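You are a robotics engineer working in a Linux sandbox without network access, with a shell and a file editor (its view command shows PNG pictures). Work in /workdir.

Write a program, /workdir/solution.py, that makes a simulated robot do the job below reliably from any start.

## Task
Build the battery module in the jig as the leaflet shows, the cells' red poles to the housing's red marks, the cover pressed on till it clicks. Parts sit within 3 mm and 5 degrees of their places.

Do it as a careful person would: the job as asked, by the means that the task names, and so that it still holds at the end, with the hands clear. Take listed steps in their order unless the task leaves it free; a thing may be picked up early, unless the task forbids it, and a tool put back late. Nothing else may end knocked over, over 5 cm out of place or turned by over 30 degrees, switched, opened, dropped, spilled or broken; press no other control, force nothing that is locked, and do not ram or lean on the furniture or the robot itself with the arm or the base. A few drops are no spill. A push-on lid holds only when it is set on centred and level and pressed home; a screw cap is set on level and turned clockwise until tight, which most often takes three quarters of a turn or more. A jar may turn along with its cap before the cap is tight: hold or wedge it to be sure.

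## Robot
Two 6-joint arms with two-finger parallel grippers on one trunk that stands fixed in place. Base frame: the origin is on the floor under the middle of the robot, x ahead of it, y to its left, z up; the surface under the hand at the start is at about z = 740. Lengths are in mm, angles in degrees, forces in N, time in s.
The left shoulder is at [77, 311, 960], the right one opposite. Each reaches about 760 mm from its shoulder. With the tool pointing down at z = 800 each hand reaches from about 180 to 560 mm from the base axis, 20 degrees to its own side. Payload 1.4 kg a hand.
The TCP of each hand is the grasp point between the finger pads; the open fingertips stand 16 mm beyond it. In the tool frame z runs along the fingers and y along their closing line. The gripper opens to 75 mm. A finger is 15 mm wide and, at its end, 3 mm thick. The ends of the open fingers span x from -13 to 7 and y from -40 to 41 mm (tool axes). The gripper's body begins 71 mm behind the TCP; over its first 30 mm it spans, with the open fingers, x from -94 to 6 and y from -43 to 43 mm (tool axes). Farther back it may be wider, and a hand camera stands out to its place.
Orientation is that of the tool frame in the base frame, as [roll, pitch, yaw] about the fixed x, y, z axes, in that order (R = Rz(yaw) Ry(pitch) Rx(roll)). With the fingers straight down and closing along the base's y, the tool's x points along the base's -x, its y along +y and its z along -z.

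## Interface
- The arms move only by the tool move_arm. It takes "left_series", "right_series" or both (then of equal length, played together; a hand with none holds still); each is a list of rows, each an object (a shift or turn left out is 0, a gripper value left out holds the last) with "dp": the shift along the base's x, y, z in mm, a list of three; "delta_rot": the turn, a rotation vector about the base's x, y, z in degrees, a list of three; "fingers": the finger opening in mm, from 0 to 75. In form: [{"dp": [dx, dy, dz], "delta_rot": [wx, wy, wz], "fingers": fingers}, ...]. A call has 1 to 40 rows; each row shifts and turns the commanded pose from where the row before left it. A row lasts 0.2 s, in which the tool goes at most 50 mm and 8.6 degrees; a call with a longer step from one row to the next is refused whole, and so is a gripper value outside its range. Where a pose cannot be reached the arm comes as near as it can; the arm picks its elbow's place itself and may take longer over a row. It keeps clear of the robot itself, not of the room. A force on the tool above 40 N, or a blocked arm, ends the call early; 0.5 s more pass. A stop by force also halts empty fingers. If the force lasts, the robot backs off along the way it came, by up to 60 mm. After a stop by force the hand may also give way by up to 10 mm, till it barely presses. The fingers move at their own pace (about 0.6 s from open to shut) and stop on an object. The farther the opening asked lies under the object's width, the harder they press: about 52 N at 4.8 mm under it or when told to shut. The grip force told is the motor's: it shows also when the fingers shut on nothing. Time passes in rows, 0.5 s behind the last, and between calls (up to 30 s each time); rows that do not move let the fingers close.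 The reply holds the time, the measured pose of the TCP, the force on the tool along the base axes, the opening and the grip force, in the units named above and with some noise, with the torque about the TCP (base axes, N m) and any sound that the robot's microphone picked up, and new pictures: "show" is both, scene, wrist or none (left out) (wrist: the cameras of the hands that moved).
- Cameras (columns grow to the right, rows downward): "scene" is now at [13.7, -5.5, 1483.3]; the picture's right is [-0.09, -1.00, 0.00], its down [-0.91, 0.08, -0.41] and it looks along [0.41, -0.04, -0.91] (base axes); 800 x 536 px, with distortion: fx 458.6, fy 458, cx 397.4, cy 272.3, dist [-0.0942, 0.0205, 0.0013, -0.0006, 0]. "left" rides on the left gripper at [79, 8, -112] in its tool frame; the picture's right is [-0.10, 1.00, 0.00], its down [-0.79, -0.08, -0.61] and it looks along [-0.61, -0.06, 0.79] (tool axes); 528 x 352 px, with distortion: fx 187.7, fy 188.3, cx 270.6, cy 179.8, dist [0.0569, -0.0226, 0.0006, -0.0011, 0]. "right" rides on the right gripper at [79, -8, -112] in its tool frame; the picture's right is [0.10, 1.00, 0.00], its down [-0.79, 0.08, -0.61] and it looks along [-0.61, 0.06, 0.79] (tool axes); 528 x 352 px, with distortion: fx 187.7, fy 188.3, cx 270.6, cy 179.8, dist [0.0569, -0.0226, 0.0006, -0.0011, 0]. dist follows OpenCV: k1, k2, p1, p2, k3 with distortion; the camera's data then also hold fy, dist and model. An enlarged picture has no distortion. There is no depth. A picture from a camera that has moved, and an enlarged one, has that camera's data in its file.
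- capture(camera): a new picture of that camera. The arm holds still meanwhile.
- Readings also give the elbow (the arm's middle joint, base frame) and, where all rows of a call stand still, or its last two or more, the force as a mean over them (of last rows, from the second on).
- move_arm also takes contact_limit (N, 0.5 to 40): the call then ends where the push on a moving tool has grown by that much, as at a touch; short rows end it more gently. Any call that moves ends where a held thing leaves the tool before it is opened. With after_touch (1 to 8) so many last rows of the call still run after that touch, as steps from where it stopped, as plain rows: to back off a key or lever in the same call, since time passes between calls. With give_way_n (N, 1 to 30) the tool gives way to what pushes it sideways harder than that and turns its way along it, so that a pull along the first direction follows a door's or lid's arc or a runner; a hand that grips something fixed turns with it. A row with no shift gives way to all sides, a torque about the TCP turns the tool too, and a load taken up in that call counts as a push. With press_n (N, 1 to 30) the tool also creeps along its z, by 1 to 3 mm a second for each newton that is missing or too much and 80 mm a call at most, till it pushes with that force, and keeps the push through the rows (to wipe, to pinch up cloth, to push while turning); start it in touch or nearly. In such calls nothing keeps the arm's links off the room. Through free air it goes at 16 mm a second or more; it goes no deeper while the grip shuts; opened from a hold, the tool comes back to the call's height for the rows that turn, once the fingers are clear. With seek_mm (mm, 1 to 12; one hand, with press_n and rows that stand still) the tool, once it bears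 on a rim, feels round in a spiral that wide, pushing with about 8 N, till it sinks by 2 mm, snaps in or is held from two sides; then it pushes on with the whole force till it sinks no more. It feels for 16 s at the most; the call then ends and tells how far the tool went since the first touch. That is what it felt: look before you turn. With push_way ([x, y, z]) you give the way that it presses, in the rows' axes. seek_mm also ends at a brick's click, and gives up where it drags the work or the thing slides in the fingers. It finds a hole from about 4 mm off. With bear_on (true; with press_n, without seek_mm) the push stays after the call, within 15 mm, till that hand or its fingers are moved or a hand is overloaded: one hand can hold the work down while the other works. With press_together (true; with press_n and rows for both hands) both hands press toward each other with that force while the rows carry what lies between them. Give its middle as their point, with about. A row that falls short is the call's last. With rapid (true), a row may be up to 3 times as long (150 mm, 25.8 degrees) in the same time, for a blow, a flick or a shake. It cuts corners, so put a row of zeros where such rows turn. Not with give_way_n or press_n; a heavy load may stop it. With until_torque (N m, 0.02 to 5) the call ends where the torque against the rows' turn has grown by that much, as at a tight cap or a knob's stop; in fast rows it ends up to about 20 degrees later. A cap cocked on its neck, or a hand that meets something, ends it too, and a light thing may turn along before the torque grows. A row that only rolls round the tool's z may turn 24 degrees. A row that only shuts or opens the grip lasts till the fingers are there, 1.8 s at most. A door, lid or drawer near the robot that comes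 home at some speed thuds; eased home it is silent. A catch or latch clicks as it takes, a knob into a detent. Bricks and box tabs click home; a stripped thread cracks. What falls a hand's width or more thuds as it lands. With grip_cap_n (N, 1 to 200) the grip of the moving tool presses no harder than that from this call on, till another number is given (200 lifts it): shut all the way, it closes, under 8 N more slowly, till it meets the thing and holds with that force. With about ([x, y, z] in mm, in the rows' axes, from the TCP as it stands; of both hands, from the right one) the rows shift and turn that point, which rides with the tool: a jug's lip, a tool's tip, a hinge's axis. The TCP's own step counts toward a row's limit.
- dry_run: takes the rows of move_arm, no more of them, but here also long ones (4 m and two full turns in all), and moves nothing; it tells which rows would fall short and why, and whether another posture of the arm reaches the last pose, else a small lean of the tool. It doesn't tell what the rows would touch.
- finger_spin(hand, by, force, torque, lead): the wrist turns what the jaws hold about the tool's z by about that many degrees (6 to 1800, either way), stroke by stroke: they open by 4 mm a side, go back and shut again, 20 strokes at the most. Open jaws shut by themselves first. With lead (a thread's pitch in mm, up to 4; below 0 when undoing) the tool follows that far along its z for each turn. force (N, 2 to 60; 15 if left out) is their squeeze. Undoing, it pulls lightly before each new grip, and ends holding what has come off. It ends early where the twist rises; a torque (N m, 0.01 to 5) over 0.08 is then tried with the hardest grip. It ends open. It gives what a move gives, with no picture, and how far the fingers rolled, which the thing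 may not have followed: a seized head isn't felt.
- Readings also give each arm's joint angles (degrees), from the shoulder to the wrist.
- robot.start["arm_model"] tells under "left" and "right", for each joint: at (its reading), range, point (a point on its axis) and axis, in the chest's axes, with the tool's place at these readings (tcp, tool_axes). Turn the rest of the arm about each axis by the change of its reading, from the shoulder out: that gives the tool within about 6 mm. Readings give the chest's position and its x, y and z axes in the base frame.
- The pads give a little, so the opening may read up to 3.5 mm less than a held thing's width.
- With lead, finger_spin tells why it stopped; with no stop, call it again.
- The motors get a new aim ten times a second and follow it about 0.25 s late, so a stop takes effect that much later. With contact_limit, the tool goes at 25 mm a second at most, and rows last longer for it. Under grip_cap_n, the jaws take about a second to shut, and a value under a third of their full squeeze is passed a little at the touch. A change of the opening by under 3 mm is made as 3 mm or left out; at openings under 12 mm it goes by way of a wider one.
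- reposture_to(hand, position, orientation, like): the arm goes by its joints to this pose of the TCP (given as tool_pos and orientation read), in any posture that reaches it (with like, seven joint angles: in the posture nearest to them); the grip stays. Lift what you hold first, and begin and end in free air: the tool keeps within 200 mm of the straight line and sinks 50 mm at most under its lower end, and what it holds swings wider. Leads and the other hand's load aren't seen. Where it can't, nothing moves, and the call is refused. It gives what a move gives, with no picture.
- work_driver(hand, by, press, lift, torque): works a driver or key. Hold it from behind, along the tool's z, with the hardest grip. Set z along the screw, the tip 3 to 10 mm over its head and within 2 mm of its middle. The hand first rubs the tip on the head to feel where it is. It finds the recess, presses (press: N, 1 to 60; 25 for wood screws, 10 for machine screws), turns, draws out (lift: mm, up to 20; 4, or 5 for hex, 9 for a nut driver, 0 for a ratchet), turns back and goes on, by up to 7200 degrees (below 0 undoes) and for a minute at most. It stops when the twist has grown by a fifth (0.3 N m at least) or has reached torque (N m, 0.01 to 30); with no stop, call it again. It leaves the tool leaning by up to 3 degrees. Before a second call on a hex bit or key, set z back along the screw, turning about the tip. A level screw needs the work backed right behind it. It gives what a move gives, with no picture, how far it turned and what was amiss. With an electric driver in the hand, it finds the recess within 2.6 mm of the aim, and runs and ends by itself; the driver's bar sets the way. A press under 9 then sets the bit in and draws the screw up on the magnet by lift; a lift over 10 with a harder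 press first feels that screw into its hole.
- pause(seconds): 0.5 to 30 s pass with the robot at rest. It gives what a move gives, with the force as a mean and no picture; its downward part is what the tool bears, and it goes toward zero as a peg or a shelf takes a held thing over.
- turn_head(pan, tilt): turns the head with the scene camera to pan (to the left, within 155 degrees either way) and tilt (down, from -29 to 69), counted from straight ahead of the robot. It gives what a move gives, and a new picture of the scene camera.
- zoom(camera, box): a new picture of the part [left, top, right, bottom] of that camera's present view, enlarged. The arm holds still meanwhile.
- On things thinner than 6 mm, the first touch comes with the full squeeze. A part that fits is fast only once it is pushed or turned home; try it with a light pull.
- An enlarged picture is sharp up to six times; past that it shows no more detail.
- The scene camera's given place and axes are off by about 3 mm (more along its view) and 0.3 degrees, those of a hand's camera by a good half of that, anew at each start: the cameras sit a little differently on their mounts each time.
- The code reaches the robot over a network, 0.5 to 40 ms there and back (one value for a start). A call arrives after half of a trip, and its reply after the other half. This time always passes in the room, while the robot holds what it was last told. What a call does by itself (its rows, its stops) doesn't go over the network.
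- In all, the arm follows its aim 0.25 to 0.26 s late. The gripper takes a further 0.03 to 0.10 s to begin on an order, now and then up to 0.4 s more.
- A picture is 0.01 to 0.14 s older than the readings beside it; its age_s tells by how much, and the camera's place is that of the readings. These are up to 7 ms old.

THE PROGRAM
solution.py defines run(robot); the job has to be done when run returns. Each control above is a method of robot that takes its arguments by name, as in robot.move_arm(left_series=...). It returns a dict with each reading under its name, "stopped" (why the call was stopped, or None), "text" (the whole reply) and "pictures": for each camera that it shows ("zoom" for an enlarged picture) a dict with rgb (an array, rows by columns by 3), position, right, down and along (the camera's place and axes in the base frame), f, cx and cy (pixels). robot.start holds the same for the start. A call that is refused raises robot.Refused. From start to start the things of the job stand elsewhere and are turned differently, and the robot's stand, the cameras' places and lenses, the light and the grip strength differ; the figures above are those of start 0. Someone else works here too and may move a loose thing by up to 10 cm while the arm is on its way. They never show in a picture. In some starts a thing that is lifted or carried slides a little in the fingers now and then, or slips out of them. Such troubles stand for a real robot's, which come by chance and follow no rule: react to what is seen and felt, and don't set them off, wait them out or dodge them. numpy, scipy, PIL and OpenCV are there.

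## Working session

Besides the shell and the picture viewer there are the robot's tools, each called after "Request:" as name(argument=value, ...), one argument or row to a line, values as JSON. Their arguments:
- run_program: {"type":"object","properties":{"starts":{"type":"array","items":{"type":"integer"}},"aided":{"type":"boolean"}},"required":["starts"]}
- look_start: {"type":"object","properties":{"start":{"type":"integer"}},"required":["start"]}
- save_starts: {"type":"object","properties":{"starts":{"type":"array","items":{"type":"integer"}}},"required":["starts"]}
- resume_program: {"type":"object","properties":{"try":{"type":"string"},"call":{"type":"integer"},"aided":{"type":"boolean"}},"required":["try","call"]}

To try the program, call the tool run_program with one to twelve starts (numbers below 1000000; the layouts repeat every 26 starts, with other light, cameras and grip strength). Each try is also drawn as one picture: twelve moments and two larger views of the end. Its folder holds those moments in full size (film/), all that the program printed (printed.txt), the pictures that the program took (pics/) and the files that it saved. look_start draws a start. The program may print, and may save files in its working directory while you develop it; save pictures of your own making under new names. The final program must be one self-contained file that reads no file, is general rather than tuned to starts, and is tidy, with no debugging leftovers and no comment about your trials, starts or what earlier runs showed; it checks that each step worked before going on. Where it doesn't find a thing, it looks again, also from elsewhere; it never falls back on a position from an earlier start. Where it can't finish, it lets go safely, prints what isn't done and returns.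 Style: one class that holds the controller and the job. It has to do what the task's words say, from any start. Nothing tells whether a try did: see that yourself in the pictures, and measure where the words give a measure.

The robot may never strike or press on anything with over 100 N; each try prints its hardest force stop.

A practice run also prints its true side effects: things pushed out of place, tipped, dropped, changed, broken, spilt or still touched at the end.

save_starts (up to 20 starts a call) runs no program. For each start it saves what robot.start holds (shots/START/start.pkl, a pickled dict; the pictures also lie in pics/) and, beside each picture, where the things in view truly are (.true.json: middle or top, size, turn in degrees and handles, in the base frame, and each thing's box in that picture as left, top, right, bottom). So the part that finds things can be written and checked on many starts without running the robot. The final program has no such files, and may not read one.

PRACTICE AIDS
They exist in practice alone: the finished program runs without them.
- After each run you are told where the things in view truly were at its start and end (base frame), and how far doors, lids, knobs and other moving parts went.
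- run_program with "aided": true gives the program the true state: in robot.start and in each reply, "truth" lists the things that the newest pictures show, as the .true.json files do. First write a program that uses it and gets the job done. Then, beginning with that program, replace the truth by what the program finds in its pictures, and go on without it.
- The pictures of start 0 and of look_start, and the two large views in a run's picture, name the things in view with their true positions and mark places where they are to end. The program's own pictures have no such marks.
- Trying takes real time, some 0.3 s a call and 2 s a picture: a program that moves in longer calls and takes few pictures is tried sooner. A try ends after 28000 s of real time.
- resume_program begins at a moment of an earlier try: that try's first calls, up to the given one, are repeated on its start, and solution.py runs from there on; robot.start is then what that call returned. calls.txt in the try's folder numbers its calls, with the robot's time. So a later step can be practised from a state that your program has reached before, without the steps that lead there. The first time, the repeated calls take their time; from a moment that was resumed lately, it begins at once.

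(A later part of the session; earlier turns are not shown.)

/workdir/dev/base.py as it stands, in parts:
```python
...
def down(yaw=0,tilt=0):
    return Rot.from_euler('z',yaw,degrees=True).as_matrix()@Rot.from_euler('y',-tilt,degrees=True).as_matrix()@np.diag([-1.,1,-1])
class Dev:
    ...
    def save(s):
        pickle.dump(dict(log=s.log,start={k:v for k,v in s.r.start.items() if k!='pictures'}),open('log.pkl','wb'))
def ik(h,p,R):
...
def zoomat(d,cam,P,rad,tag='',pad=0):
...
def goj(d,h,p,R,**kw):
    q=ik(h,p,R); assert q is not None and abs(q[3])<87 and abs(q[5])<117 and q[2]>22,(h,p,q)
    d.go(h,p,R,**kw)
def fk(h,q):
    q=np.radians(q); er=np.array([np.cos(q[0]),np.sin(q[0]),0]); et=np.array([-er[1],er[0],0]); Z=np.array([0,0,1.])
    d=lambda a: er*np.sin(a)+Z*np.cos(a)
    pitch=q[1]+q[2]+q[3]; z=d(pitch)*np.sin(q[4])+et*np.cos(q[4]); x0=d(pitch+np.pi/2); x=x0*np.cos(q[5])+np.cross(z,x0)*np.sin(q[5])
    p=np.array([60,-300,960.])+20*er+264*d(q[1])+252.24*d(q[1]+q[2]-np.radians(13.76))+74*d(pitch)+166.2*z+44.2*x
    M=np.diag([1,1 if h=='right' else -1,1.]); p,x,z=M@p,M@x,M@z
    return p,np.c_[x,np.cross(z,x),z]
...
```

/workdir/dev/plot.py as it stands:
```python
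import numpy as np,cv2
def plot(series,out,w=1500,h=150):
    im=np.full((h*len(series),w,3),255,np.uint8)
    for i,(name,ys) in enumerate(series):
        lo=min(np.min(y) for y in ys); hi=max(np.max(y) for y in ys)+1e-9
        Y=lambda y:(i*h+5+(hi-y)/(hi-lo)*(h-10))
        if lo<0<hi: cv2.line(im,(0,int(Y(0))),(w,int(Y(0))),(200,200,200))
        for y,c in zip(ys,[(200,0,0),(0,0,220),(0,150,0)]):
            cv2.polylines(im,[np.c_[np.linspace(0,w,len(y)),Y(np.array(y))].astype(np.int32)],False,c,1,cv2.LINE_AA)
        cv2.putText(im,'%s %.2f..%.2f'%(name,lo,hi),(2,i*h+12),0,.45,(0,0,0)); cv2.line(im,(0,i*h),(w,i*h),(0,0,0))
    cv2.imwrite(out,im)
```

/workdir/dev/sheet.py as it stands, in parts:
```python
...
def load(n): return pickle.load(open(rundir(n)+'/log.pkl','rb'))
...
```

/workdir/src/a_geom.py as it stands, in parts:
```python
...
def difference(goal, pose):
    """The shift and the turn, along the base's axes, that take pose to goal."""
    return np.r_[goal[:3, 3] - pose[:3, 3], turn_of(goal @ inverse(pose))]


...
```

```bash
cd /workdir && cat dev/bundle.py dev/sheet.py dev/mock.py tile.py dev/t4.py; ls runs runs/* | head -80; cat shots/0/pics/000_scene.true.json | head -c 2500
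```

```text
import sys,pickle,json,os
sys.path.insert(0,'/workdir/dev'); sys.path.insert(0,'/workdir')
for f in ('src/a_geom.py','dev/pmodels.py','src/c_vision.py'): exec(open('/workdir/'+f).read())
from sheet import load
from tile import tile
np.set_printoptions(precision=2,suppress=True,linewidth=200)
def draw(s,scale=1):
    im=cv2.resize(np.clip(s.view.rgb,0,255).astype(np.uint8),None,fx=scale,fy=scale,interpolation=cv2.INTER_CUBIC)
    p,g=misfit(s); px=(project(s.view,p)+.5)*scale-.5
    for (u,v),ok in zip(px,np.abs(g)<2.5*s.noise): cv2.circle(im,(int(u*16),int(v*16)),16,(0,255,255) if ok else (255,0,255),-1,cv2.LINE_AA,4)
    return im
if os.path.exists('/workdir/dev/params.json'):
    for k,v in json.load(open('/workdir/dev/params.json')).items(): D[k].update({a:b for a,b in v.items() if a in D[k]})
def mk(k,/,**o): return model_of(globals()[k](**{**D[k],**o}))
KIND={'prismatic cell':'cell','cell separator':'separator','pole frame':'frame','sense board':'board','bus bar':'bar','red terminal pillar':'red','black terminal pillar':'black','vented cover':'cover'}
def scene0():
    M={k:mk(k) for k in D}
    B=[body_of('jig',M['jig'],at(515,-50,748)),body_of('housing',M['housing'],at(515,-50,748)),body_of('rack',M['rack'],at(620,185,748)),body_of('tray',M['tray'],at(505,-295,748))]
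    for t in json.load(open('/workdir/shots/0/pics/000_scene.true.json'))['things']:
        k=KIND[t['name']]; B.append(body_of(k,M[k],at(*t['centre'][:2],t['foot_top_z'][0],t['yaw']+90)))
    return B
def bundle(V,U,kinds,reaches,allB,prior=1.0,fixed=()):
    """V: list of (view,bodies,scene)"""
    P=[(k,n) for k in kinds for n in D[k] if (k,n) not in fixed]; P0=np.array([D[k][n] for k,n in P])
    for reach in reaches:
        SS=[sample_edges(v,b,sc,4.) for v,b,sc in V]
        for s in SS: match_edges(s,reach)
        dV={(k,n):(mk(k,**{n:D[k][n]+.01}).points-mk(k).points)/.01 for k,n in P}
        rowsP=[]
        for s in SS:
            J=np.zeros((len(s.pixel),len(P))); pts,_=misfit(s)
            pull=np.c_[s.normal,-(s.normal*pts[:,:2]).sum(1)/pts[:,2]]*s.view.f/pts[:,2:]
            for o,b in enumerate(s.bodies):
                m=s.owner==o
                if not m.any(): continue
                e=b.model.edges[s.edge[m]]; A,Bp=b.model.points[e[:,0]],b.model.points[e[:,1]]
                t=(np.linalg.norm(s.local[m]-A,axis=1)/np.linalg.norm(Bp-A,axis=1))[:,None]
                way=pull[m]@to_camera(s.view,b)[:3,:3]
                for j,(k,n) in enumerate(P):
                    if D[k] is D.get(b.name): J[m,j]=((dV[k,n][e[:,0]]*(1-t)+dV[k,n][e[:,1]]*t)*way).sum(1)
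            rowsP.append(J)
        n6=6*len(U); dp=np.zeros(len(P)); cur=np.array([D[k][n] for k,n in P])
        for slack in reach*np.array([1.2,.8,.6,.5]):
            H=np.zeros((n6+len(P),)*2); g=np.zeros(len(H))
            for k,u in enumerate(U):
                H[6*k:6*k+6,6*k:6*k+6]=u.firmness; g[6*k:6*k+6]=u.firmness@twist_of(inverse(u.body.pose)@u.mean)
            H[n6:,n6:]=np.eye(len(P))/prior**2; g[n6:]=(P0-cur-dp)/prior**2
            for s,J in zip(SS,rowsP):
                if not len(J): continue
                pts,gap=misfit(s); R=np.hstack([sensitivity(s,pts,[u.body for u in U]),J])
                noise=np.hypot(s.noise,slack/3); w=s.weight*np.maximum(0,1-(gap/(3.5*noise))**2)**2/noise**2
                H+=R.T@(R*w[:,None]); g+=R.T@(gap*w)
            C=np.linalg.inv(H); x=C@g
            for k,u in enumerate(U): u.body.pose=u.body.pose@pose_of(x[6*k:6*k+3],x[6*k+3:6*k+6])
            dp+=x[n6:]
            for s,J in zip(SS,rowsP): s.offsets=s.offsets-(J@x[n6:])[:,None]
        for (k,n),v in zip(P,cur+dp): D[k][n]=float(v)
        print(reach,np.mean(np.concatenate([np.abs(misfit(s)[1])<2.5*s.noise for s in SS])))
        M={k:mk(k) for k in D}
        for b in allB:
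            if b.name in M: b.model=M[b.name]
    sd=dict(zip(P,np.sqrt(np.diag(C)[n6:])))
    for k in kinds: print(k,' '.join('%s=%.2f%s'%(n,v,'' if sd.get((k,n),0)<.15 else '?') for n,v in D[k].items()))
    json.dump(D,open('/workdir/dev/params.json','w'))
def redraw(v,b,sc,scale=1):
    s=sample_edges(v,b,sc); match_edges(s,3); return draw(s,scale)
import sys,pickle,glob,cv2,numpy as np
sys.path.insert(0,'/workdir')
from tile import tile
def rundir(n):
    a=str(n).split('_'); return sorted(glob.glob(f'/workdir/runs/{int(a[0]):03d}_'+('start'+a[1] if len(a)>1 else '*')))[0]
def load(n): return pickle.load(open(rundir(n)+'/log.pkl','rb'))
if __name__=='__main__':
    L=load(sys.argv[1])['log']; ims=[]
    sel=sys.argv[5:]
    for i,e in enumerate(L):
        if e['tag'] in sel or str(i) in sel:
            im=e['pic']['rgb'].copy()
            if im.shape[1]>600: im=cv2.resize(im,(528,354),interpolation=cv2.INTER_AREA)
            cv2.putText(im,str(i),(3,15),0,0.5,(255,255,0)); ims.append(im)
    tile(ims,'/workdir/pics/'+sys.argv[2]+'.png',int(sys.argv[3]),float(sys.argv[4]))
import sys,pickle,numpy as np,io,contextlib
sys.path.insert(0,'/workdir')
import solution
class R:
    start=pickle.load(open('/workdir/shots/0/start.pkl','rb'))
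    def __getattr__(s,k): return lambda **kw: s.start
with contextlib.redirect_stdout(io.StringIO()): solution.run(R())
import sys
from PIL import Image
def tile(files,out,cols=2,scale=1.0):
    ims=[Image.open(f).convert('RGB') if isinstance(f,str) else (f if isinstance(f,Image.Image) else Image.fromarray(f)) for f in files]
    ims=[im.resize((int(im.width*scale),int(im.height*scale)),Image.LANCZOS) for im in ims]
    w=max(i.width for i in ims);h=max(i.height for i in ims)
    rows=(len(ims)+cols-1)//cols
    W=Image.new('RGB',(w*cols,h*rows))
    for j,im in enumerate(ims): W.paste(im,((j%cols)*w,(j//cols)*h))
    W.save(out)
if __name__=='__main__':
    tile(sys.argv[4:],sys.argv[1],int(sys.argv[2]),float(sys.argv[3]))
import bundle as bm
from bundle import *
src=open('/workdir/src/c_vision.py').read().replace("< -0.2","< 2"); exec(src,bm.__dict__); from bundle import *
L=load(6)['log']; F=mk('finger'),mk('fingerm'); allB=[]; V=[]; U=[]
def T_(r,h): return pose_of(r[h+'_tool_pos'],Rotation.from_euler('xyz',r[h+'_orientation'],degrees=True).as_rotvec(degrees=True))
def hand(T,w):
    h=body_of('h',None,T); f=[body_of('finger',F[0],at(y=w/2),h),body_of('fingerm',F[1],at(y=-w/2),h)]; allB.extend(f); return h,f
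mounts={'left':[],'right':[]}; MU=[]
for i in range(20):
    s=pickle.load(open(f'/workdir/shots/{i}/start.pkl','rb'))
    for k in mounts: mounts[k].append(twist_of(inverse(T_(s,k))@camera_pose(s['pictures'][k])))
for k in mounts: print(k,np.mean(mounts[k],0),np.std(mounts[k],0)); m=np.mean(mounts[k],0); mounts[k]=pose_of(m[:3],m[3:])
own=body_of('c',None,mounts['left']); U.append(loose(own,1,.1))
for i in range(41,65,4):
    r=L[i]['read']; h,f=hand(T_(r,'left'),r['left_width']); u=loose(h,10,3); U.append(u)
    vs=[view_of(L[j]['pic'],body_of('c',None,camera_pose(L[i]['pic']))) for j in (i,i+1)]
    occ,g=hand(T_(r,'right'),72); om=model_of([solid(p.points,None) for p in F[0].solids]),model_of([solid(p.points,None) for p in F[1].solids])
    g=[body_of('o',m,b.pose,occ) for m,b in zip(om,g)]
    snap(vs[0],f,f+g,[u],50,(-4,-2,0,2,4)); refine(vs,f,f+g,[u],(20,12,8))
    V+=[(v,f,f+g) for v in vs]
    h,f=hand(np.eye(4),r['left_width']); V.append((view_of(L[i+3]['pic'],own),f,f))
for i in range(20):
    s=pickle.load(open(f'/workdir/shots/{i}/start.pkl','rb'))
    for k in mounts:
        p=s['pictures'][k]; K=np.array([[p['f'],0,p['cx']-.5],[0,p['fy'],p['cy']-.5],[0,0,1]]); K2=np.array([[300,0,263.5],[0,300,175.5],[0,0,1.]])
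        im=cv2.undistort(p['rgb'],K,p['dist'],None,K2); c=body_of('c',None,mounts[k]); U.append(loose(c,1,.1)); MU.append(U[-1])
        h,f=hand(np.eye(4),s[k+'_width']); V.append((view_of(dict(rgb=im,f=300,cx=264,cy=176),c),f,f))
bundle(V,U,['finger'],(10,8,6,4,3,3),allB,prior=3,fixed=[('finger','y0'),('finger','zb'),('finger','zm')])
d=np.array([difference(u.body.pose,u.mean) for u in MU]); print(d[::2].mean(0),d[1::2].mean(0),d.std(0),d[0],difference(own.pose,U[0].mean))
tile([cv2.resize(redraw(*V[i]),(528,354)) for i in (1,2,7,8,10,16)],'/workdir/pics/a.png',3,1.)
runs:
002_start0
003_start0
004_start2
005_start0
006_start0
007_start0
007_start3
007_start7

runs/002_start0:
calls.txt
film
film.png
pics
printed.txt
solution.py

runs/003_start0:
calls.txt
film
film.png
pics
printed.txt
solution.py

runs/004_start2:
pics

runs/005_start0:
calls.txt
film
film.png
log.pkl
pics
printed.txt
solution.py

runs/006_start0:
calls.txt
film
film.png
log.pkl
pics
printed.txt
solution.py

runs/007_start0:
calls.txt
film
film.png
log.pkl
pics
printed.txt
solution.py

runs/007_start3:
calls.txt
film
film.png
log.pkl
pics
printed.txt
solution.py

runs/007_start7:
calls.txt
film
film.png
log.pkl
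pics
printed.txt
solution.py
{"time_s": 0.0, "things": [{"name": "prismatic cell", "centre": [519.0, 278.0, 783.0], "size": [22.0, 54.0, 85.0], "yaw": -116.0, "tilt": 0, "foot_top_z": [740.0, 825.0], "box": [202, 171, 240, 218]}, {"name": "prismatic cell", "centre": [395.0, 202.0, 783.0], "size": [22.0, 54.0, 85.0], "yaw": -117.0, "tilt": 0, "foot_top_z": [740.0, 825.0], "box": [241, 226, 277, 274]}, {"name": "prismatic cell", "centre": [371.0, 62.0, 783.0], "size": [22.0, 54.0, 85.0], "yaw": -69.0, "tilt": 0, "foot_top_z": [740.0, 825.0], "box": [325, 232, 354, 280]}, {"name": "prismatic cell", "centre": [461.0, 120.0, 783.0], "size": [22.0, 54.0, 85.0], "yaw": -109.0, "tilt": 0, "foot_top_z": [740.0, 825.0], "box": [291, 191, 319, 238]}, {"name": "cell separator", "centre": [620.0, 231.0, 777.0], "size": [4.0, 53.0, 58.0], "yaw": -90.0, "tilt": 2, "foot_top_z": [748.0, 806.0], "box": [244, 130, 256, 170]}, {"name": "cell separator", "centre": [620.0, 184.0, 777.0], "size": [4.0, 53.0, 58.0], "yaw": -90.0, "tilt": 2, "foot_top_z": [748.0, 806.0], "box": [269, 128, 277, 168]}, {"name": "cell separator", "centre": [620.0, 139.0, 777.0], "size": [4.0, 53.0, 58.0], "yaw": -90.0, "tilt": 2, "foot_top_z": [748.0, 806.0], "box": [293, 126, 300, 166]}, {"name": "pole frame", "centre": [630.0, -196.0, 746.0], "size": [102.0, 56.0, 12.0], "yaw": -92.0, "tilt": 0, "foot_top_z": [740.0, 752.0], "box": [437, 127, 489, 154]}, {"name": "sense board", "centre": [529.0, -245.0, 762.0], "size": [84.0, 16.0, 14.0], "yaw": -90.0, "tilt": 0, "foot_top_z": [755.0, 769.0], "box": [474, 169, 518, 181]}, {"name": "bus bar", "centre": [490.0, -237.0, 757.0], "size": [41.0, 14.0, 18.0], "yaw": -91.0, "tilt": 0, "foot_top_z": [748.0, 766.0], "box": [484, 187, 507, 198]}, {"name": "bus bar", "centre":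 [479.0, -295.0, 757.0], "size": [41.0, 14.0, 18.0], "yaw": -90.0, "tilt": 0, "foot_top_z": [748.0, 766.0], "box": [514, 189, 537, 201]}, {"name": "bus bar", "centre": [482.0, -361.0, 757.0], "size": [41.0, 14.0, 18.0], "yaw": -93.0, "tilt": 0, "foot_top_z": [748.0, 766.0], "box": [548, 186, 570, 197]}, {"name": "red terminal pillar", "centre": [529.0, -330.0, 764.0], "size": [14.0, 14.0, 33.0], "yaw": -90.0, "tilt": 0, "foot_top_z": [748.0, 781.0], "box": [534, 162, 546, 178]}, {"name": "black terminal pillar", "centre": [529.0, -380.0, 764.0], "size": [14.0, 14.0, 33.0], "yaw": -90.0, "tilt": 0, "foot_top_z": [748.0, 781.0], "box": [558, 161, 570, 177]}, {"name": "vented cover", "centre": [693.0, -406.0, 777.0], "
```

View /workdir/start0/pics/000_scene.png

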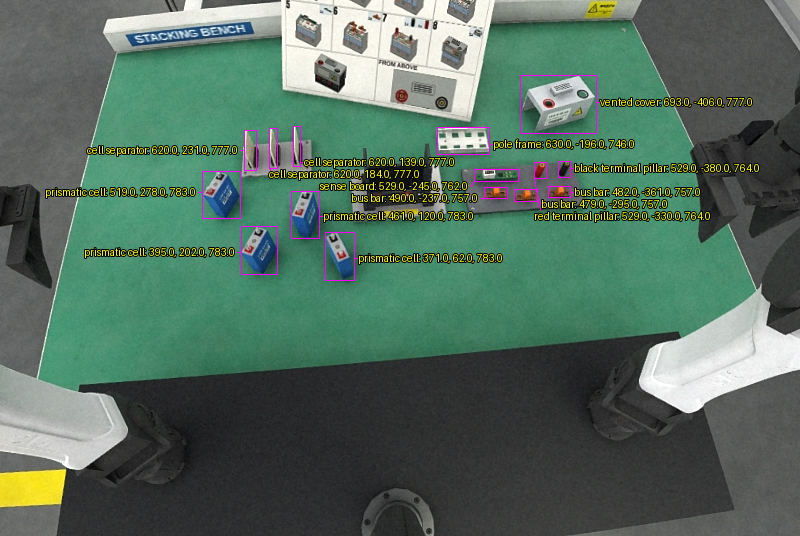

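```bash
cd /workdir && python - <<'E'
import sys; sys.path.insert(0,'dev')
from sheet import *
for n in (5,6):
    L=load(n)['log']; print(n,[(i,e['cam'],e['tag']) for i,e in enumerate(L)])
E
ls runs/002_start0/pics runs/003_start0/pics runs/004_start2/pics pics; cat solution.py | tail -40
```

```text
5 [(0, 'scene', ''), (1, 'left', ''), (2, 'left', ''), (3, 'left', ''), (4, 'scene', ''), (5, 'left', ''), (6, 'left', ''), (7, 'left', ''), (8, 'left', ''), (9, 'scene', ''), (10, 'left', ''), (11, 'left', ''), (12, 'scene', ''), (13, 'left', ''), (14, 'left', ''), (15, 'scene', ''), (16, 'left', ''), (17, 'left', ''), (18, 'right', ''), (19, 'scene', ''), (20, 'right', ''), (21, 'scene', ''), (22, 'right', ''), (23, 'right', ''), (24, 'right', ''), (25, 'right', ''), (26, 'right', ''), (27, 'right', ''), (28, 'scene', '')]
6 [(0, 'scene', ''), (1, 'scene', 'housing'), (2, 'scene', 'rack'), (3, 'scene', 'frame'), (4, 'scene', 'cover'), (5, 'scene', 'tray'), (6, 'scene', 'tray'), (7, 'scene', 'cell'), (8, 'scene', 'cell'), (9, 'right', 'bar'), (10, 'right', 'board'), (11, 'right', 'pillar'), (12, 'right', 'tray'), (13, 'right', 'bar'), (14, 'right', 'board'), (15, 'right', 'pillar'), (16, 'right', 'tray'), (17, 'right', 'bar'), (18, 'right', 'board'), (19, 'right', 'pillar'), (20, 'right', 'tray'), (21, 'right', 'bar'), (22, 'right', 'board'), (23, 'right', 'pillar'), (24, 'right', 'tray'), (25, 'right', 'frame'), (26, 'right', 'frame'), (27, 'right', 'frame'), (28, 'right', 'cover'), (29, 'right', 'cover'), (30, 'right', 'cover'), (31, 'right', 'housing'), (32, 'right', 'housing'), (33, 'right', 'housing'), (34, 'right', 'housing'), (35, 'right', 'housing'), (36, 'left', 'cell'), (37, 'left', 'cell'), (38, 'left', 'rack'), (39, 'left', 'housing'), (40, 'left', 'housing'),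 (41, 'right', 'hand'), (42, 'right', 'hand'), (43, 'scene', 'hand'), (44, 'left', 'self'), (45, 'right', 'hand'), (46, 'right', 'hand'), (47, 'scene', 'hand'), (48, 'left', 'self'), (49, 'right', 'hand'), (50, 'right', 'hand'), (51, 'scene', 'hand'), (52, 'left', 'self'), (53, 'right', 'hand'), (54, 'right', 'hand'), (55, 'scene', 'hand'), (56, 'left', 'self'), (57, 'right', 'hand'), (58, 'right', 'hand'), (59, 'scene', 'hand'), (60, 'left', 'self'), (61, 'right', 'hand'), (62, 'right', 'hand'), (63, 'scene', 'hand'), (64, 'left', 'self')]
pics:
a.png
b.png
c.png
over0.png
over1.png

runs/002_start0/pics:
000_left.json
000_left.png
000_right.json
000_right.png
000_scene.json
000_scene.png
001_scene.json
001_scene.png
002_zoom.json
002_zoom.png
003_zoom.json
003_zoom.png
004_zoom.json
004_zoom.png
005_zoom.json
005_zoom.png
006_zoom.json
006_zoom.png
007_zoom.json
007_zoom.png
008_zoom.json
008_zoom.png

runs/003_start0/pics:
000_left.json
000_left.png
000_right.json
000_right.png
000_scene.json
000_scene.png
001_scene.json
001_scene.png
002_zoom.json
002_zoom.png
003_zoom.json
003_zoom.png
004_zoom.json
004_zoom.png
005_zoom.json
005_zoom.png
006_zoom.json
006_zoom.png
007_zoom.json
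007_zoom.png
008_zoom.json
008_zoom.png
009_zoom.json
009_zoom.png
010_zoom.json
010_zoom.png
011_zoom.json
011_zoom.png
012_zoom.json
012_zoom.png
013_zoom.json
013_zoom.png
014_zoom.json
014_zoom.png
015_zoom.json
015_zoom.png

runs/004_start2/pics:
000_left.json
000_left.png
000_right.json
000_right.png
000_scene.json
000_scene.png
    d.go(h,p,R,**kw)
def run(robot):
    d=Dev(robot); rng=np.random.default_rng(0)
    h='right'
    d.pic(h,[140,90,400,263],'self')
    def pic(tag): zoomat(d,h,[505,-50,780],110,tag,pad=5)
    goj(d,h,[450,-200,920],down(0,25))
    P=np.array([490,-50,885.]); R=down(0,25)
    goj(d,h,P,R); pic('step')
    for ax in range(3):
        for sg in (1,-1):
            for k in range(7):
                p=d.cmd[h][0].copy(); p[ax]+=sg*1.0
                d.go(h,p,hold=0); pic('step')
    for k in range(3):
        d.last=robot.pause(seconds=3); pic('wait')
    for mode in ('plain','dith','dith2','slow'):
        for k in range(8):
            d.go(h,P+rng.normal(size=3)*6,Rot.from_rotvec(rng.normal(size=3)*2,degrees=True).as_matrix()@R,hold=0)
            if mode=='slow':
                d.go(h,P+[0,0,10],R,hold=0); d.go(h,P,R,step=1,hold=0)
            else: d.go(h,P,R,hold=0)
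            if mode.startswith('dith'):
                a=np.array([0,1,-.85,.7,-.58,.46,-.36,.26,-.18,.1,0]) 
                v=np.array([3,0.5,3,1,-1,1.]) if mode=='dith' else np.array([3,-1,1.5,.5,-1,1.])
                rows=[]
                for x in np.diff(a):
                    rows.append(dict(dp=list(x*v[:3]),delta_rot=list(x*v[3:])))
                    if mode=='dith2': rows.append({'dp':[0,0,0]})
                d.last=robot.move_arm(right_series=rows)
            pic(mode)
    n=0
    while n<40:
        p=np.array([rng.uniform(400,540),rng.uniform(-200,-20),rng.uniform(885,940)]); yaw=rng.uniform(-10,100); t=rng.uniform(5,50)
        q=ik(h,p,down(yaw,t))
        if q is None or abs(q[3])>80 or q[2]<38: continue
        v=CAMR[h].T@(down(yaw,t).T@(np.array([505,-50,780])-p)-CAMP[h])
        if abs(v[0]/v[2])>.8 or not -.75<v[1]/v[2]<0: continue
        n+=1; d.go(h,p,down(yaw,t),hold=0); pic('wide')
    d.save()
```

```bash
cd /workdir && python dev/sheet.py 6 a 3 1.0 31 32 33 34 35 39 41 45 44 && ls runs/003_start0/pics/*zoom.png | head -3
```

```text
runs/003_start0/pics/002_zoom.png
runs/003_start0/pics/003_zoom.png
runs/003_start0/pics/004_zoom.png
```

View /workdir/pics/a.png

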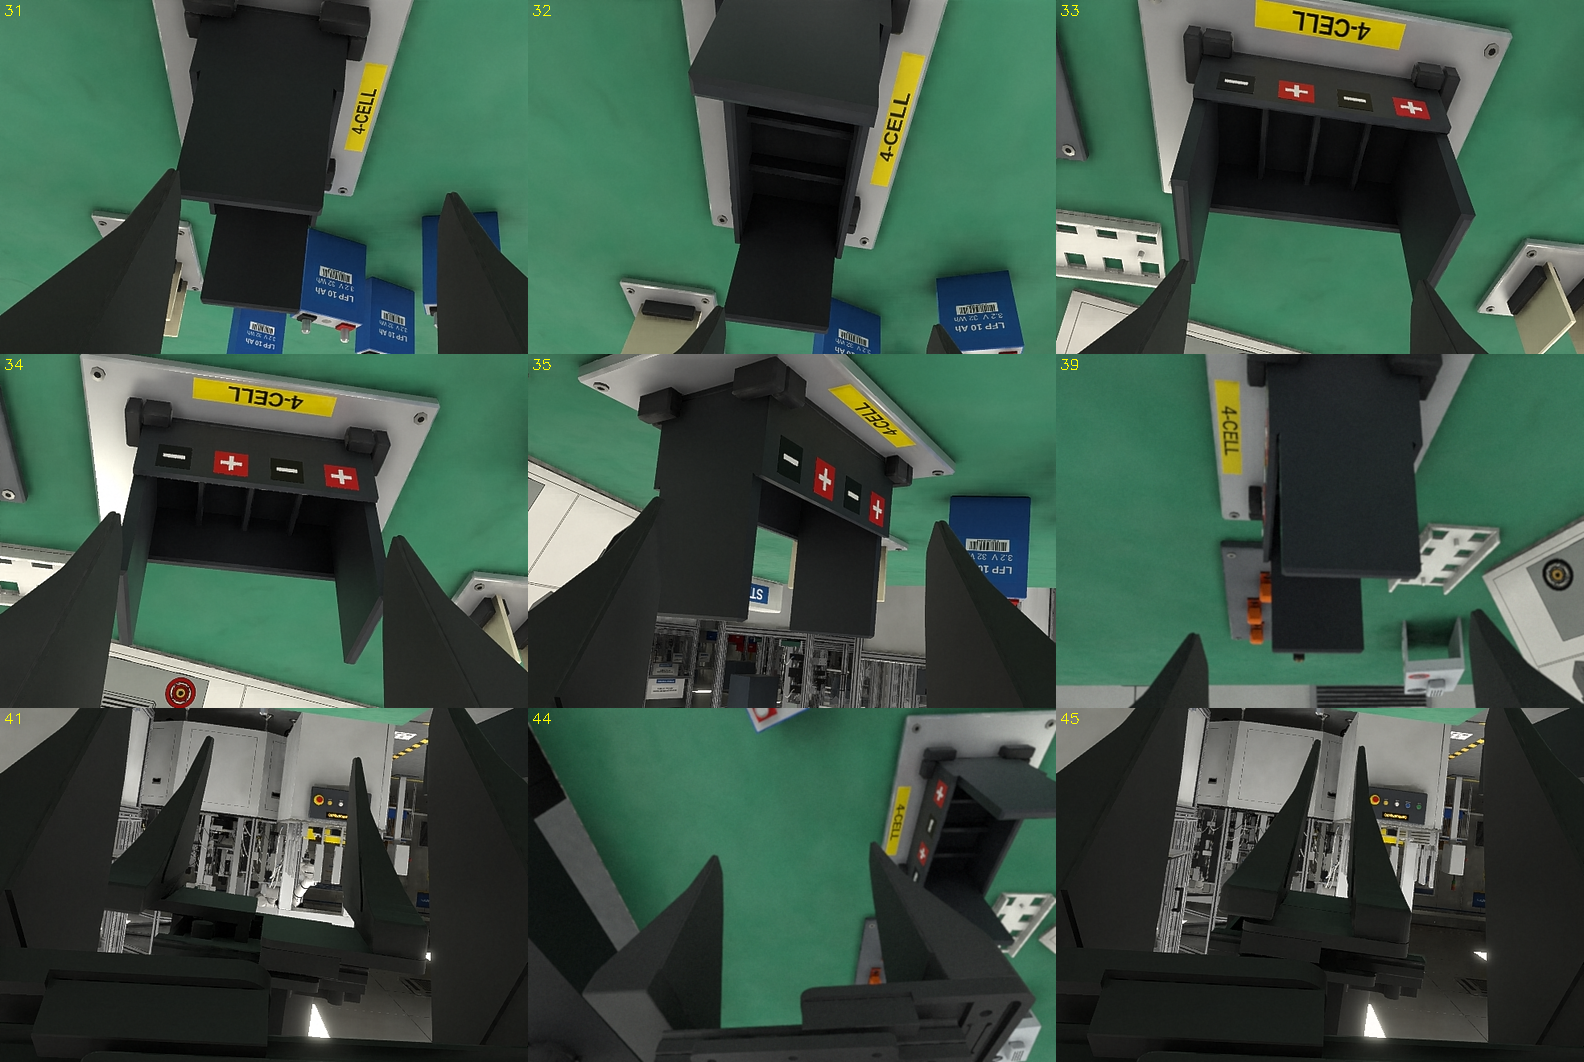

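View /workdir/runs/002_start0/pics/002_zoom.png

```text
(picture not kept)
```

```bash
cd /workdir && cat dev/t5.py dev/t6.py; cp dev/base.py solution.py && cat >> solution.py <<'E'

def run(robot):
    d=Dev(robot); rng=np.random.default_rng(0)
    h='right'
    d.pic(h,[140,90,400,263],'self')
    def pic(tag): zoomat(d,h,[505,-50,780],110,tag,pad=5)
    def path(poses):
        rows=[]
        for p,R in poses:
            p0,R0=d.cmd[h]; rows.append(dict(dp=list(p-p0),delta_rot=list(Rot.from_matrix(R@R0.T).as_rotvec(degrees=True)))); d.cmd[h]=(p,R)
        d.last=robot.move_arm(right_series=rows)
    goj(d,h,[450,-200,920],down(0,25))
    P=np.array([490,-50,885.]); R=down(0,25)
    goj(d,h,P,R); pic('first')
    Z=np.array([0,0,1.])
    for mode,H,n in (('A',10,2),('B',10,8),('C',20,4)):
        for k in range(7):
            p=P+rng.normal(size=3)*2; Q=Rot.from_rotvec(rng.normal(size=3)*.7,degrees=True).as_matrix()@R
            q=ik(h,p+H*Z,Q); s=np.sign(ik(h,P,R)-ik(h,P+H*Z,R)); s[[0,4,5]]=1
            a=s*np.array([1,.5,.8,2,2,2])
            path([fk(h,q-a)]*2+[fk(h,q-a*x) for x in (.66,.33,0)]+[(p+H*Z*x,Q) for x in np.linspace(1,0,n+1)[1:]]); pic(mode)
            if mode=='A':
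                for j in range(3):
                    path([(p-2*(j+1)*Z,Q)]); pic('d%d'%j)
            if mode=='B':
                path([(p-j*Z,Q) for j in range(1,9)]); pic('e')
    d.save()
E
```

```text
from bundle import *
from base import ik
L=load(sys.argv[1])['log']; B=scene0()[:2]
def T_(r,h): return pose_of(r[h+'_tool_pos'],Rotation.from_euler('xyz',r[h+'_orientation'],degrees=True).as_rotvec(degrees=True))
h='right'; hand=body_of('h',None,T_(L[0]['read'],h)); f=[body_of('f',mk('finger'),at(y=37.5),hand),body_of('f',mk('fingerm'),at(y=-37.5),hand)]
cam=body_of('c',None,inverse(hand.pose)@camera_pose(L[0]['pic']),hand); u=loose(cam,1.5,.1); refine([view_of(L[0]['pic'],cam)],f,f,[u]); print(difference(cam.pose,u.mean),np.sqrt(np.diag(u.covariance)))
out=[]
for e in L[1:]:
    T=T_(e['read'],h); hand.pose=T.copy(); v=view_of(e['pic'],cam); U=[loose(hand,6,3)]
    snap(v,B,B+f,U,v.f*.12,(-3,0,3)); refine([v],B,B+f,U,(20,12,6,3,3))
    C=np.eye(4); C[:3,3],C[:3,:3]=e['cmd'][h]
    Q=[ik(h,X[:3,3],X[:3,:3]) for X in (C,T,hand.pose)]; out.append((e['tag'],C,T,hand.pose.copy(),Q,e['read']))
    if e['tag']!='wide': print(e['tag'],C[:3,3]-[490,-50,885],'read',T[:3,3]-[490,-50,885],'true-read',difference(hand.pose,T),'q-qc',Q[1]-Q[0])
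pickle.dump(out,open('/workdir/dev/arm%s.pkl'%sys.argv[1],'wb'))
from base import *
from plot import plot
for n in ('7_3','7_7','7_0'):
    O=pickle.load(open(f'/workdir/dev/arm{n}.pkl','rb'))
    tau=np.array([jac('right',o[4][1]).T@np.r_[o[5]['right_ft_force'],o[5]['right_torque']] for o in O]); e=np.array([o[4][1]-o[4][0] for o in O]); d=np.array([o[4][2]-o[4][1] for o in O]); q=np.array([o[4][1] for o in O])
    k=np.array([np.diff(tau[:,j]).std()/np.diff(e[:,j]).std() for j in range(6)]); print('k Nm/rad',np.degrees(k),[round(np.corrcoef(np.diff(tau[:,j]),np.diff(e[:,j]))[0,1],2) for j in range(6)],'tau sd',tau[-40:].std(0),tau[-40:].mean(0))
    print(' dq',d[-40:].mean(0),d[-40:].std(0))
    sg=np.sign(np.diff(q,axis=0))[-40:]
    for j in range(6):
        A=np.c_[np.ones(40),sg[:,j],(q[-40:]-q[-40:].mean(0))/100]; x=np.linalg.lstsq(A,d[-40:,j],rcond=None)[0]; print('  ',j,x,(d[-40:,j]-A@x).std().round(3))
plot([('j%d'%j,[e[:,j],tau[:,j]/k[j]]) for j in range(6)],'/workdir/pics/a.png')
```

Request:
run_program(
  starts=[0,3],
)

```text
start 0: the program ran to its end; ended at 90 s after 102 calls; force stops 0; side effects: none; picture: runs/008_start0/film.png
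truly, at the start (base frame, mm): prismatic cell middle [519.0, 278.0, 783.0], turned -116.0 degrees; prismatic cell middle [395.0, 202.0, 783.0], turned -117.0 degrees; prismatic cell middle [371.0, 62.0, 783.0], turned -69.0 degrees; prismatic cell middle [461.0, 120.0, 783.0], turned -109.0 degrees; cell separator middle [620.0, 231.0, 777.0], turned -90.0 degrees; cell separator middle [620.0, 184.0, 777.0], turned -90.0 degrees; cell separator middle [620.0, 139.0, 777.0], turned -90.0 degrees; pole frame middle [630.0, -196.0, 746.0], turned -92.0 degrees; sense board middle [529.0, -245.0, 762.0], turned -90.0 degrees; bus bar middle [490.0, -237.0, 757.0], turned -91.0 degrees; bus bar middle [479.0, -295.0, 757.0], turned -90.0 degrees; bus bar middle [482.0, -361.0, 757.0], turned -93.0 degrees; red terminal pillar middle [529.0, -330.0, 764.0], turned -90.0 degrees; black terminal pillar middle [529.0, -380.0, 764.0], turned -90.0 degrees; vented cover middle [693.0, -406.0, 777.0], turned -74.0 degrees
truly, at the end (base frame, mm): prismatic cell middle [519.0, 278.0, 783.0], turned -116.0 degrees; prismatic cell middle [395.0, 202.0, 783.0], turned -117.0 degrees; prismatic cell middle [371.0, 62.0, 783.0], turned -69.0 degrees; prismatic cell middle [461.0, 120.0, 783.0], turned -109.0 degrees; cell separator middle [620.0, 231.0, 777.0], turned -90.0 degrees; cell separator middle [620.0, 184.0, 777.0], turned -90.0 degrees; cell separator middle [620.0, 139.0, 777.0], turned -90.0 degrees; pole frame middle [630.0, -196.0, 746.0], turned -92.0 degrees; sense board middle [529.0, -245.0, 762.0], turned -90.0 degrees; bus bar middle [490.0, -237.0, 757.0], turned -91.0 degrees; bus bar middle [479.0, -295.0, 757.0], turned -90.0 degrees; bus bar middle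 [482.0, -361.0, 757.0], turned -93.0 degrees; red terminal pillar middle [529.0, -330.0, 764.0], turned -90.0 degrees; black terminal pillar middle [529.0, -380.0, 764.0], turned -90.0 degrees; vented cover middle [693.0, -406.0, 777.0], turned -74.0 degrees; four-cell housing middle [515.0, -50.0, 799.0], turned -90.0 degrees

start 3: the program ran to its end; ended at 91 s after 102 calls; force stops 0; side effects: none; picture: runs/008_start3/film.png
truly, at the start (base frame, mm): prismatic cell middle [398.0, 251.0, 783.0], turned -103.0 degrees; prismatic cell middle [515.0, 261.0, 783.0], turned -90.0 degrees; prismatic cell middle [470.0, 163.0, 783.0], turned -91.0 degrees; prismatic cell middle [524.0, 98.0, 783.0], turned -112.0 degrees; cell separator middle [620.0, 231.0, 777.0], turned -90.0 degrees; cell separator middle [620.0, 184.0, 777.0], turned -90.0 degrees; cell separator middle [620.0, 139.0, 777.0], turned -90.0 degrees; pole frame middle [640.0, -271.0, 746.0], turned -74.0 degrees; sense board middle [529.0, -245.0, 762.0], turned -90.0 degrees; bus bar middle [485.0, -223.0, 757.0], turned -95.0 degrees; bus bar middle [491.0, -297.0, 757.0], turned -80.0 degrees; bus bar middle [490.0, -358.0, 757.0], turned -99.0 degrees; red terminal pillar middle [529.0, -330.0, 764.0], turned -90.0 degrees; black terminal pillar middle [529.0, -380.0, 764.0], turned -90.0 degrees; vented cover middle [655.0, -429.0, 777.0], turned -72.0 degrees
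truly, at the end (base frame, mm): prismatic cell middle [398.0, 251.0, 783.0], turned -103.0 degrees; prismatic cell middle [515.0, 261.0, 783.0], turned -90.0 degrees; prismatic cell middle [470.0, 163.0, 783.0], turned -91.0 degrees; prismatic cell middle [524.0, 98.0, 783.0], turned -112.0 degrees; cell separator middle [620.0, 231.0, 777.0], turned -90.0 degrees; cell separator middle [620.0, 184.0, 777.0], turned -90.0 degrees; cell separator middle [620.0, 139.0, 777.0], turned -90.0 degrees; pole frame middle [640.0, -271.0, 746.0], turned -74.0 degrees; sense board middle [529.0, -245.0, 762.0], turned -90.0 degrees; bus bar middle [485.0, -223.0, 757.0], turned -95.0 degrees; bus bar middle [491.0, -297.0, 757.0], turned -80.0 degrees; bus bar middle [490.0, -358.0, 757.0], turned -99.0 degrees; red terminal pillar middle [529.0, -330.0, 764.0], turned -90.0 degrees; black terminal pillar middle [529.0, -380.0, 764.0], turned -90.0 degrees; vented cover middle [655.0, -429.0, 777.0], turned -72.0 degrees; four-cell housing middle [515.0, -50.0, 799.0], turned -90.0 degrees
```

```bash
cd /workdir/dev && (python t5.py 8_0 >/dev/null & python t5.py 8_3 > /dev/null; wait) && python - <<'E'
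from bundle import *
for n in ('8_0','8_3'):
    O=pickle.load(open(f'arm{n}.pkl','rb'))
    for tag in ('A','d0','d1','d2','B','e','C'):
        S=[o for o in O if o[0]==tag]
        r=np.array([difference(o[2],o[1]) for o in S]); t=np.array([difference(o[3],o[1]) for o in S]); e=np.array([o[4][1]-o[4][0] for o in S])
        print(n,tag,'read',r.mean(0),r.std(0)[:3],'true',t.mean(0),t.std(0)[:3],'q',e.mean(0),e.std(0))
    print(np.array([difference(o[3],o[1]) for o in O if o[0]=='A']))
E
```

```text
8_0 A read [-1.34 -0.57  2.82  0.    0.47  0.68] [0.46 0.57 0.39] true [-1.74 -1.82  1.95  0.48  0.16  2.88] [0.55 0.56 0.33] q [-0.1  -0.15 -0.48  0.89 -0.52 -0.64] [0.08 0.24 0.45 0.33 0.14 0.06]
8_0 d0 read [-0.7  -0.43  2.7   0.07  0.36  0.64] [0.65 0.4  0.48] true [-1.22 -1.41  1.78  0.54  0.06  2.86] [0.66 0.48 0.51] q [-0.12 -0.12 -0.47  0.72 -0.51 -0.63] [0.07 0.25 0.48 0.36 0.12 0.09]
8_0 d1 read [-1.26 -0.53  2.53  0.05  0.42  0.65] [0.42 0.31 0.48] true [-1.64 -1.55  1.57  0.54  0.08  2.87] [0.35 0.37 0.55] q [-0.11 -0.2  -0.32  0.7  -0.53 -0.61] [0.07 0.22 0.33 0.27 0.11 0.08]
8_0 d2 read [-0.97 -0.44  2.66  0.07  0.37  0.62] [0.64 0.42 0.71] true [-1.43 -1.4   1.71  0.58  0.03  2.87] [0.61 0.42 0.75] q [-0.11 -0.18 -0.37  0.7  -0.51 -0.6 ] [0.07 0.21 0.34 0.26 0.11 0.06]
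8_0 B read [-0.53 -0.41  4.2   0.11  0.38  0.64] [0.41 0.31 0.91] true [-0.99 -1.23  3.18  0.6   0.13  2.83] [0.4  0.37 0.95] q [-0.15 -0.12 -0.81  1.05 -0.56 -0.64] [0.05 0.13 0.16 0.13 0.07 0.07]
8_0 e read [-1.06 -0.31  4.06  0.11  0.38  0.61] [0.43 0.32 0.93] true [-1.51 -1.22  2.99  0.61  0.1   2.82] [0.34 0.33 0.96] q [-0.1  -0.25 -0.57  0.95 -0.53 -0.57] [0.05 0.12 0.29 0.24 0.09 0.04]
8_0 C read [-1.89 -0.7   5.24  0.04  0.55  0.68] [0.62 0.54 0.43] true [-2.13 -1.52  4.25  0.54  0.29  2.89] [0.59 0.52 0.44] q [-0.1  -0.31 -0.77  1.39 -0.59 -0.62] [0.08 0.29 0.53 0.35 0.15 0.12]
[[-2.46 -2.05  2.31  0.31  0.27  2.95]
 [-1.95 -1.83  2.49  0.46  0.18  2.85]
 [-1.94 -1.91  1.95  0.56  0.06  2.77]
 [-2.02 -2.48  1.8   0.71  0.15  2.89]
 [-0.8  -1.22  1.97  0.37  0.34  2.91]
 [-1.04 -0.83  1.53  0.44  0.12  2.86]
 [-1.96 -2.41  1.57  0.55 -0.01  2.92]]
8_3 A read [-1.69 -0.06  2.   -0.06  0.46  0.6 ] [0.4  0.22 0.29] true [-2.16  3.03  4.81 -0.78 -1.57  1.31] [0.33 0.22 0.24] q [ 0.   -0.09 -0.39  0.79 -0.4  -0.5 ] [0.07 0.21 0.35 0.29 0.15 0.1 ]
8_3 d0 read [-1.12  0.39  2.04 -0.03  0.34  0.62] [0.37 0.33 0.28] true [-1.64  3.4   4.86 -0.72 -1.67  1.31] [0.25 0.28 0.31] q [ 0.02 -0.03 -0.48  0.71 -0.36 -0.51] [0.07 0.25 0.46 0.38 0.14 0.1 ]
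8_3 d1 read [-1.36  0.24  1.7  -0.02  0.33  0.62] [0.4  0.22 0.46] true [-1.9   3.28  4.42 -0.73 -1.68  1.31] [0.37 0.23 0.53] q [ 0.02 -0.11 -0.26  0.55 -0.37 -0.51] [0.06 0.18 0.3  0.26 0.13 0.1 ]
8_3 d2 read [-1.23  0.22  1.96 -0.02  0.32  0.59] [0.34 0.33 0.63] true [-1.84  3.38  4.73 -0.71 -1.73  1.31] [0.31 0.31 0.76] q [ 0.02 -0.11 -0.32  0.6  -0.35 -0.49] [0.07 0.16 0.26 0.23 0.13 0.09]
8_3 B read [-1.22  0.44  3.2   0.02  0.41  0.56] [0.43 0.41 0.71] true [-1.73  3.63  5.89 -0.68 -1.58  1.29] [0.43 0.33 0.79] q [ 0.01 -0.03 -0.75  1.01 -0.42 -0.44] [0.08 0.16 0.27 0.19 0.14 0.1 ]
8_3 e read [-1.09  0.31  3.4   0.04  0.38  0.54] [0.48 0.31 0.82] true [-1.85  3.66  6.06 -0.66 -1.63  1.28] [0.46 0.39 0.85] q [-0.01 -0.09 -0.7   0.99 -0.42 -0.44] [0.04 0.08 0.18 0.23 0.09 0.06]
8_3 C read [-2.06 -0.06  4.84  0.    0.54  0.67] [0.17 0.26 0.3 ] true [-2.45  3.06  7.63 -0.71 -1.5   1.37] [0.14 0.19 0.26] q [-0.01 -0.24 -0.81  1.38 -0.52 -0.55] [0.07 0.11 0.19 0.17 0.16 0.08]
[[-2.54  2.57  4.82 -0.64 -1.58  1.2 ]
 [-1.88  3.21  4.67 -0.66 -1.51  1.32]
 [-1.98  3.07  4.78 -0.91 -1.29  1.31]
 [-2.3   3.33  4.93 -1.   -1.62  1.36]
 [-1.7   3.09  5.31 -0.74 -1.79  1.46]
 [-2.04  2.99  4.53 -0.63 -1.58  1.4 ]
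 [-2.68  2.94  4.63 -0.88 -1.65  1.15]]
```

```bash
cd /workdir/dev && python - <<'E'
from bundle import *
from base import fk
for n in ('7_0','7_3','7_7'):
    O=[o for o in pickle.load(open(f'arm{n}.pkl','rb')) if o[0]=='wide']
    q=np.array([o[4][1] for o in O]); d=np.array([o[4][2]-o[4][1] for o in O])
    print(n,'q sd',q.std(0),'d',d.mean(0),d.std(0),'raw',np.sqrt((np.array([difference(o[3],o[2]) for o in O])**2).mean(0)))
    for L in (40,80,150):
      for nz in (.1,.25):
        K=np.exp(-((q[:,None]-q)**2).sum(2)/2/L**2)
        out=[]
        for N in (1,3,10,39):
            E=[]
            for i in range(40):
                m=(np.arange(N)+i+1)%40
                p=K[i,m]@np.linalg.solve(K[np.ix_(m,m)]+nz**2*np.eye(N),d[m])
                X=np.eye(4); X[:3,3],X[:3,:3]=fk('right',q[i]+p); e=difference(O[i][3],X); E.append([np.linalg.norm(e[:3]),np.linalg.norm(e[3:])])
            out+=[np.median(E,0),np.percentile(E,90,0)]
        print('  ',L,nz,*out)
E
```

```text
7_0 q sd [ 8.42 12.76 20.38 18.73 14.46 28.86] d [-0.2  -0.96  1.73 -1.8  -1.29 -2.27] [0.18 0.3  0.53 0.36 0.22 0.19] raw [1.14 1.17 1.2  0.87 1.37 2.27]
   40 0.1 [1.59 1.74] [2.68 2.54] [1.75 0.75] [2.93 2.18] [1.46 0.45] [2.67 1.15] [1.35 0.24] [2.41 0.48]
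   40 0.25 [1.62 1.78] [2.67 2.55] [1.74 0.8 ] [2.84 2.2 ] [1.55 0.41] [2.44 1.22] [1.19 0.25] [2.07 0.44]
   80 0.1 [1.79 0.7 ] [3.13 1.49] [2.08 0.52] [3.51 1.23] [1.41 0.33] [2.28 0.56] [1.01 0.25] [1.82 0.38]
   80 0.25 [1.72 0.77] [3.06 1.56] [1.9  0.51] [3.04 1.31] [1.46 0.33] [2.05 0.63] [1.05 0.22] [1.83 0.4 ]
   150 0.1 [1.97 0.51] [3.42 0.96] [2.06 0.35] [3.66 0.68] [1.37 0.3 ] [2.06 0.5 ] [0.97 0.22] [1.77 0.33]
   150 0.25 [1.92 0.55] [3.27 1.02] [1.82 0.39] [3.1  0.62] [1.45 0.3 ] [2.19 0.52] [1.13 0.23] [1.85 0.4 ]
7_3 q sd [ 8.42 12.77 20.43 18.83 14.54 28.94] d [ 1.06 -1.36  1.76 -2.02  1.76 -0.49] [0.22 0.4  0.8  0.58 0.29 0.18] raw [1.22 3.28 3.16 0.94 2.28 0.77]
   40 0.1 [2.91 1.51] [5.18 2.37] [2.35 0.77] [4.09 1.84] [1.79 0.46] [3.28 1.02] [1.51 0.27] [2.36 0.56]
   40 0.25 [2.88 1.56] [5.24 2.39] [2.38 0.83] [4.13 1.85] [1.86 0.49] [2.79 1.04] [1.36 0.27] [2.14 0.59]
   80 0.1 [2.39 0.61] [4.39 1.28] [2.37 0.48] [4.1 1.2] [1.68 0.35] [2.98 0.67] [1.26 0.24] [1.87 0.44]
   80 0.25 [2.45 0.7 ] [4.42 1.32] [2.28 0.45] [3.32 1.28] [1.61 0.36] [2.3  0.64] [1.2  0.22] [2.   0.51]
   150 0.1 [2.82 0.5 ] [4.88 0.81] [2.41 0.46] [4.68 0.78] [1.65 0.27] [2.58 0.54] [1.22 0.23] [1.96 0.42]
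   150 0.25 [2.71 0.5 ] [4.73 0.84] [2.15 0.38] [3.79 0.81] [1.7  0.31] [2.41 0.54] [1.32 0.26] [1.98 0.44]
7_7 q sd [ 8.41 12.64 20.22 18.73 14.44 28.84] d [ 0.61 -4.05  5.66 -5.83  0.27  5.49] [0.46 1.16 2.27 1.43 0.75 1.1 ] raw [6.4  6.71 6.96 3.65 2.43 4.3 ]
   40 0.1 [7.39 3.39] [14.11  5.67] [5.91 1.71] [9.49 4.45] [3.36 0.77] [9.12 2.71] [1.87 0.41] [3.78 1.01]
   40 0.25 [7.47 3.52] [14.22  5.73] [5.8  1.86] [9.64 4.48] [3.32 0.87] [8.9  2.73] [2.13 0.37] [4.93 1.27]
   80 0.1 [5.56 1.35] [12.66  3.84] [5.53 0.79] [9.45 2.41] [2.58 0.42] [7.43 1.1 ] [1.93 0.33] [5.1  0.92]
   80 0.25 [5.57 1.56] [12.71  3.92] [5.02 0.9 ] [9.58 2.37] [2.99 0.48] [7.07 1.45] [2.12 0.32] [5.21 0.91]
   150 0.1 [6.06 0.72] [11.82  1.67] [5.41 0.5 ] [10.06  1.43] [2.74 0.45] [8.04 1.14] [2.1  0.31] [6.01 1.07]
   150 0.25 [6.08 0.95] [11.13  1.87] [5.2  0.54] [9.51 1.55] [3.17 0.45] [8.61 1.15] [2.47 0.34] [6.09 0.98]
```

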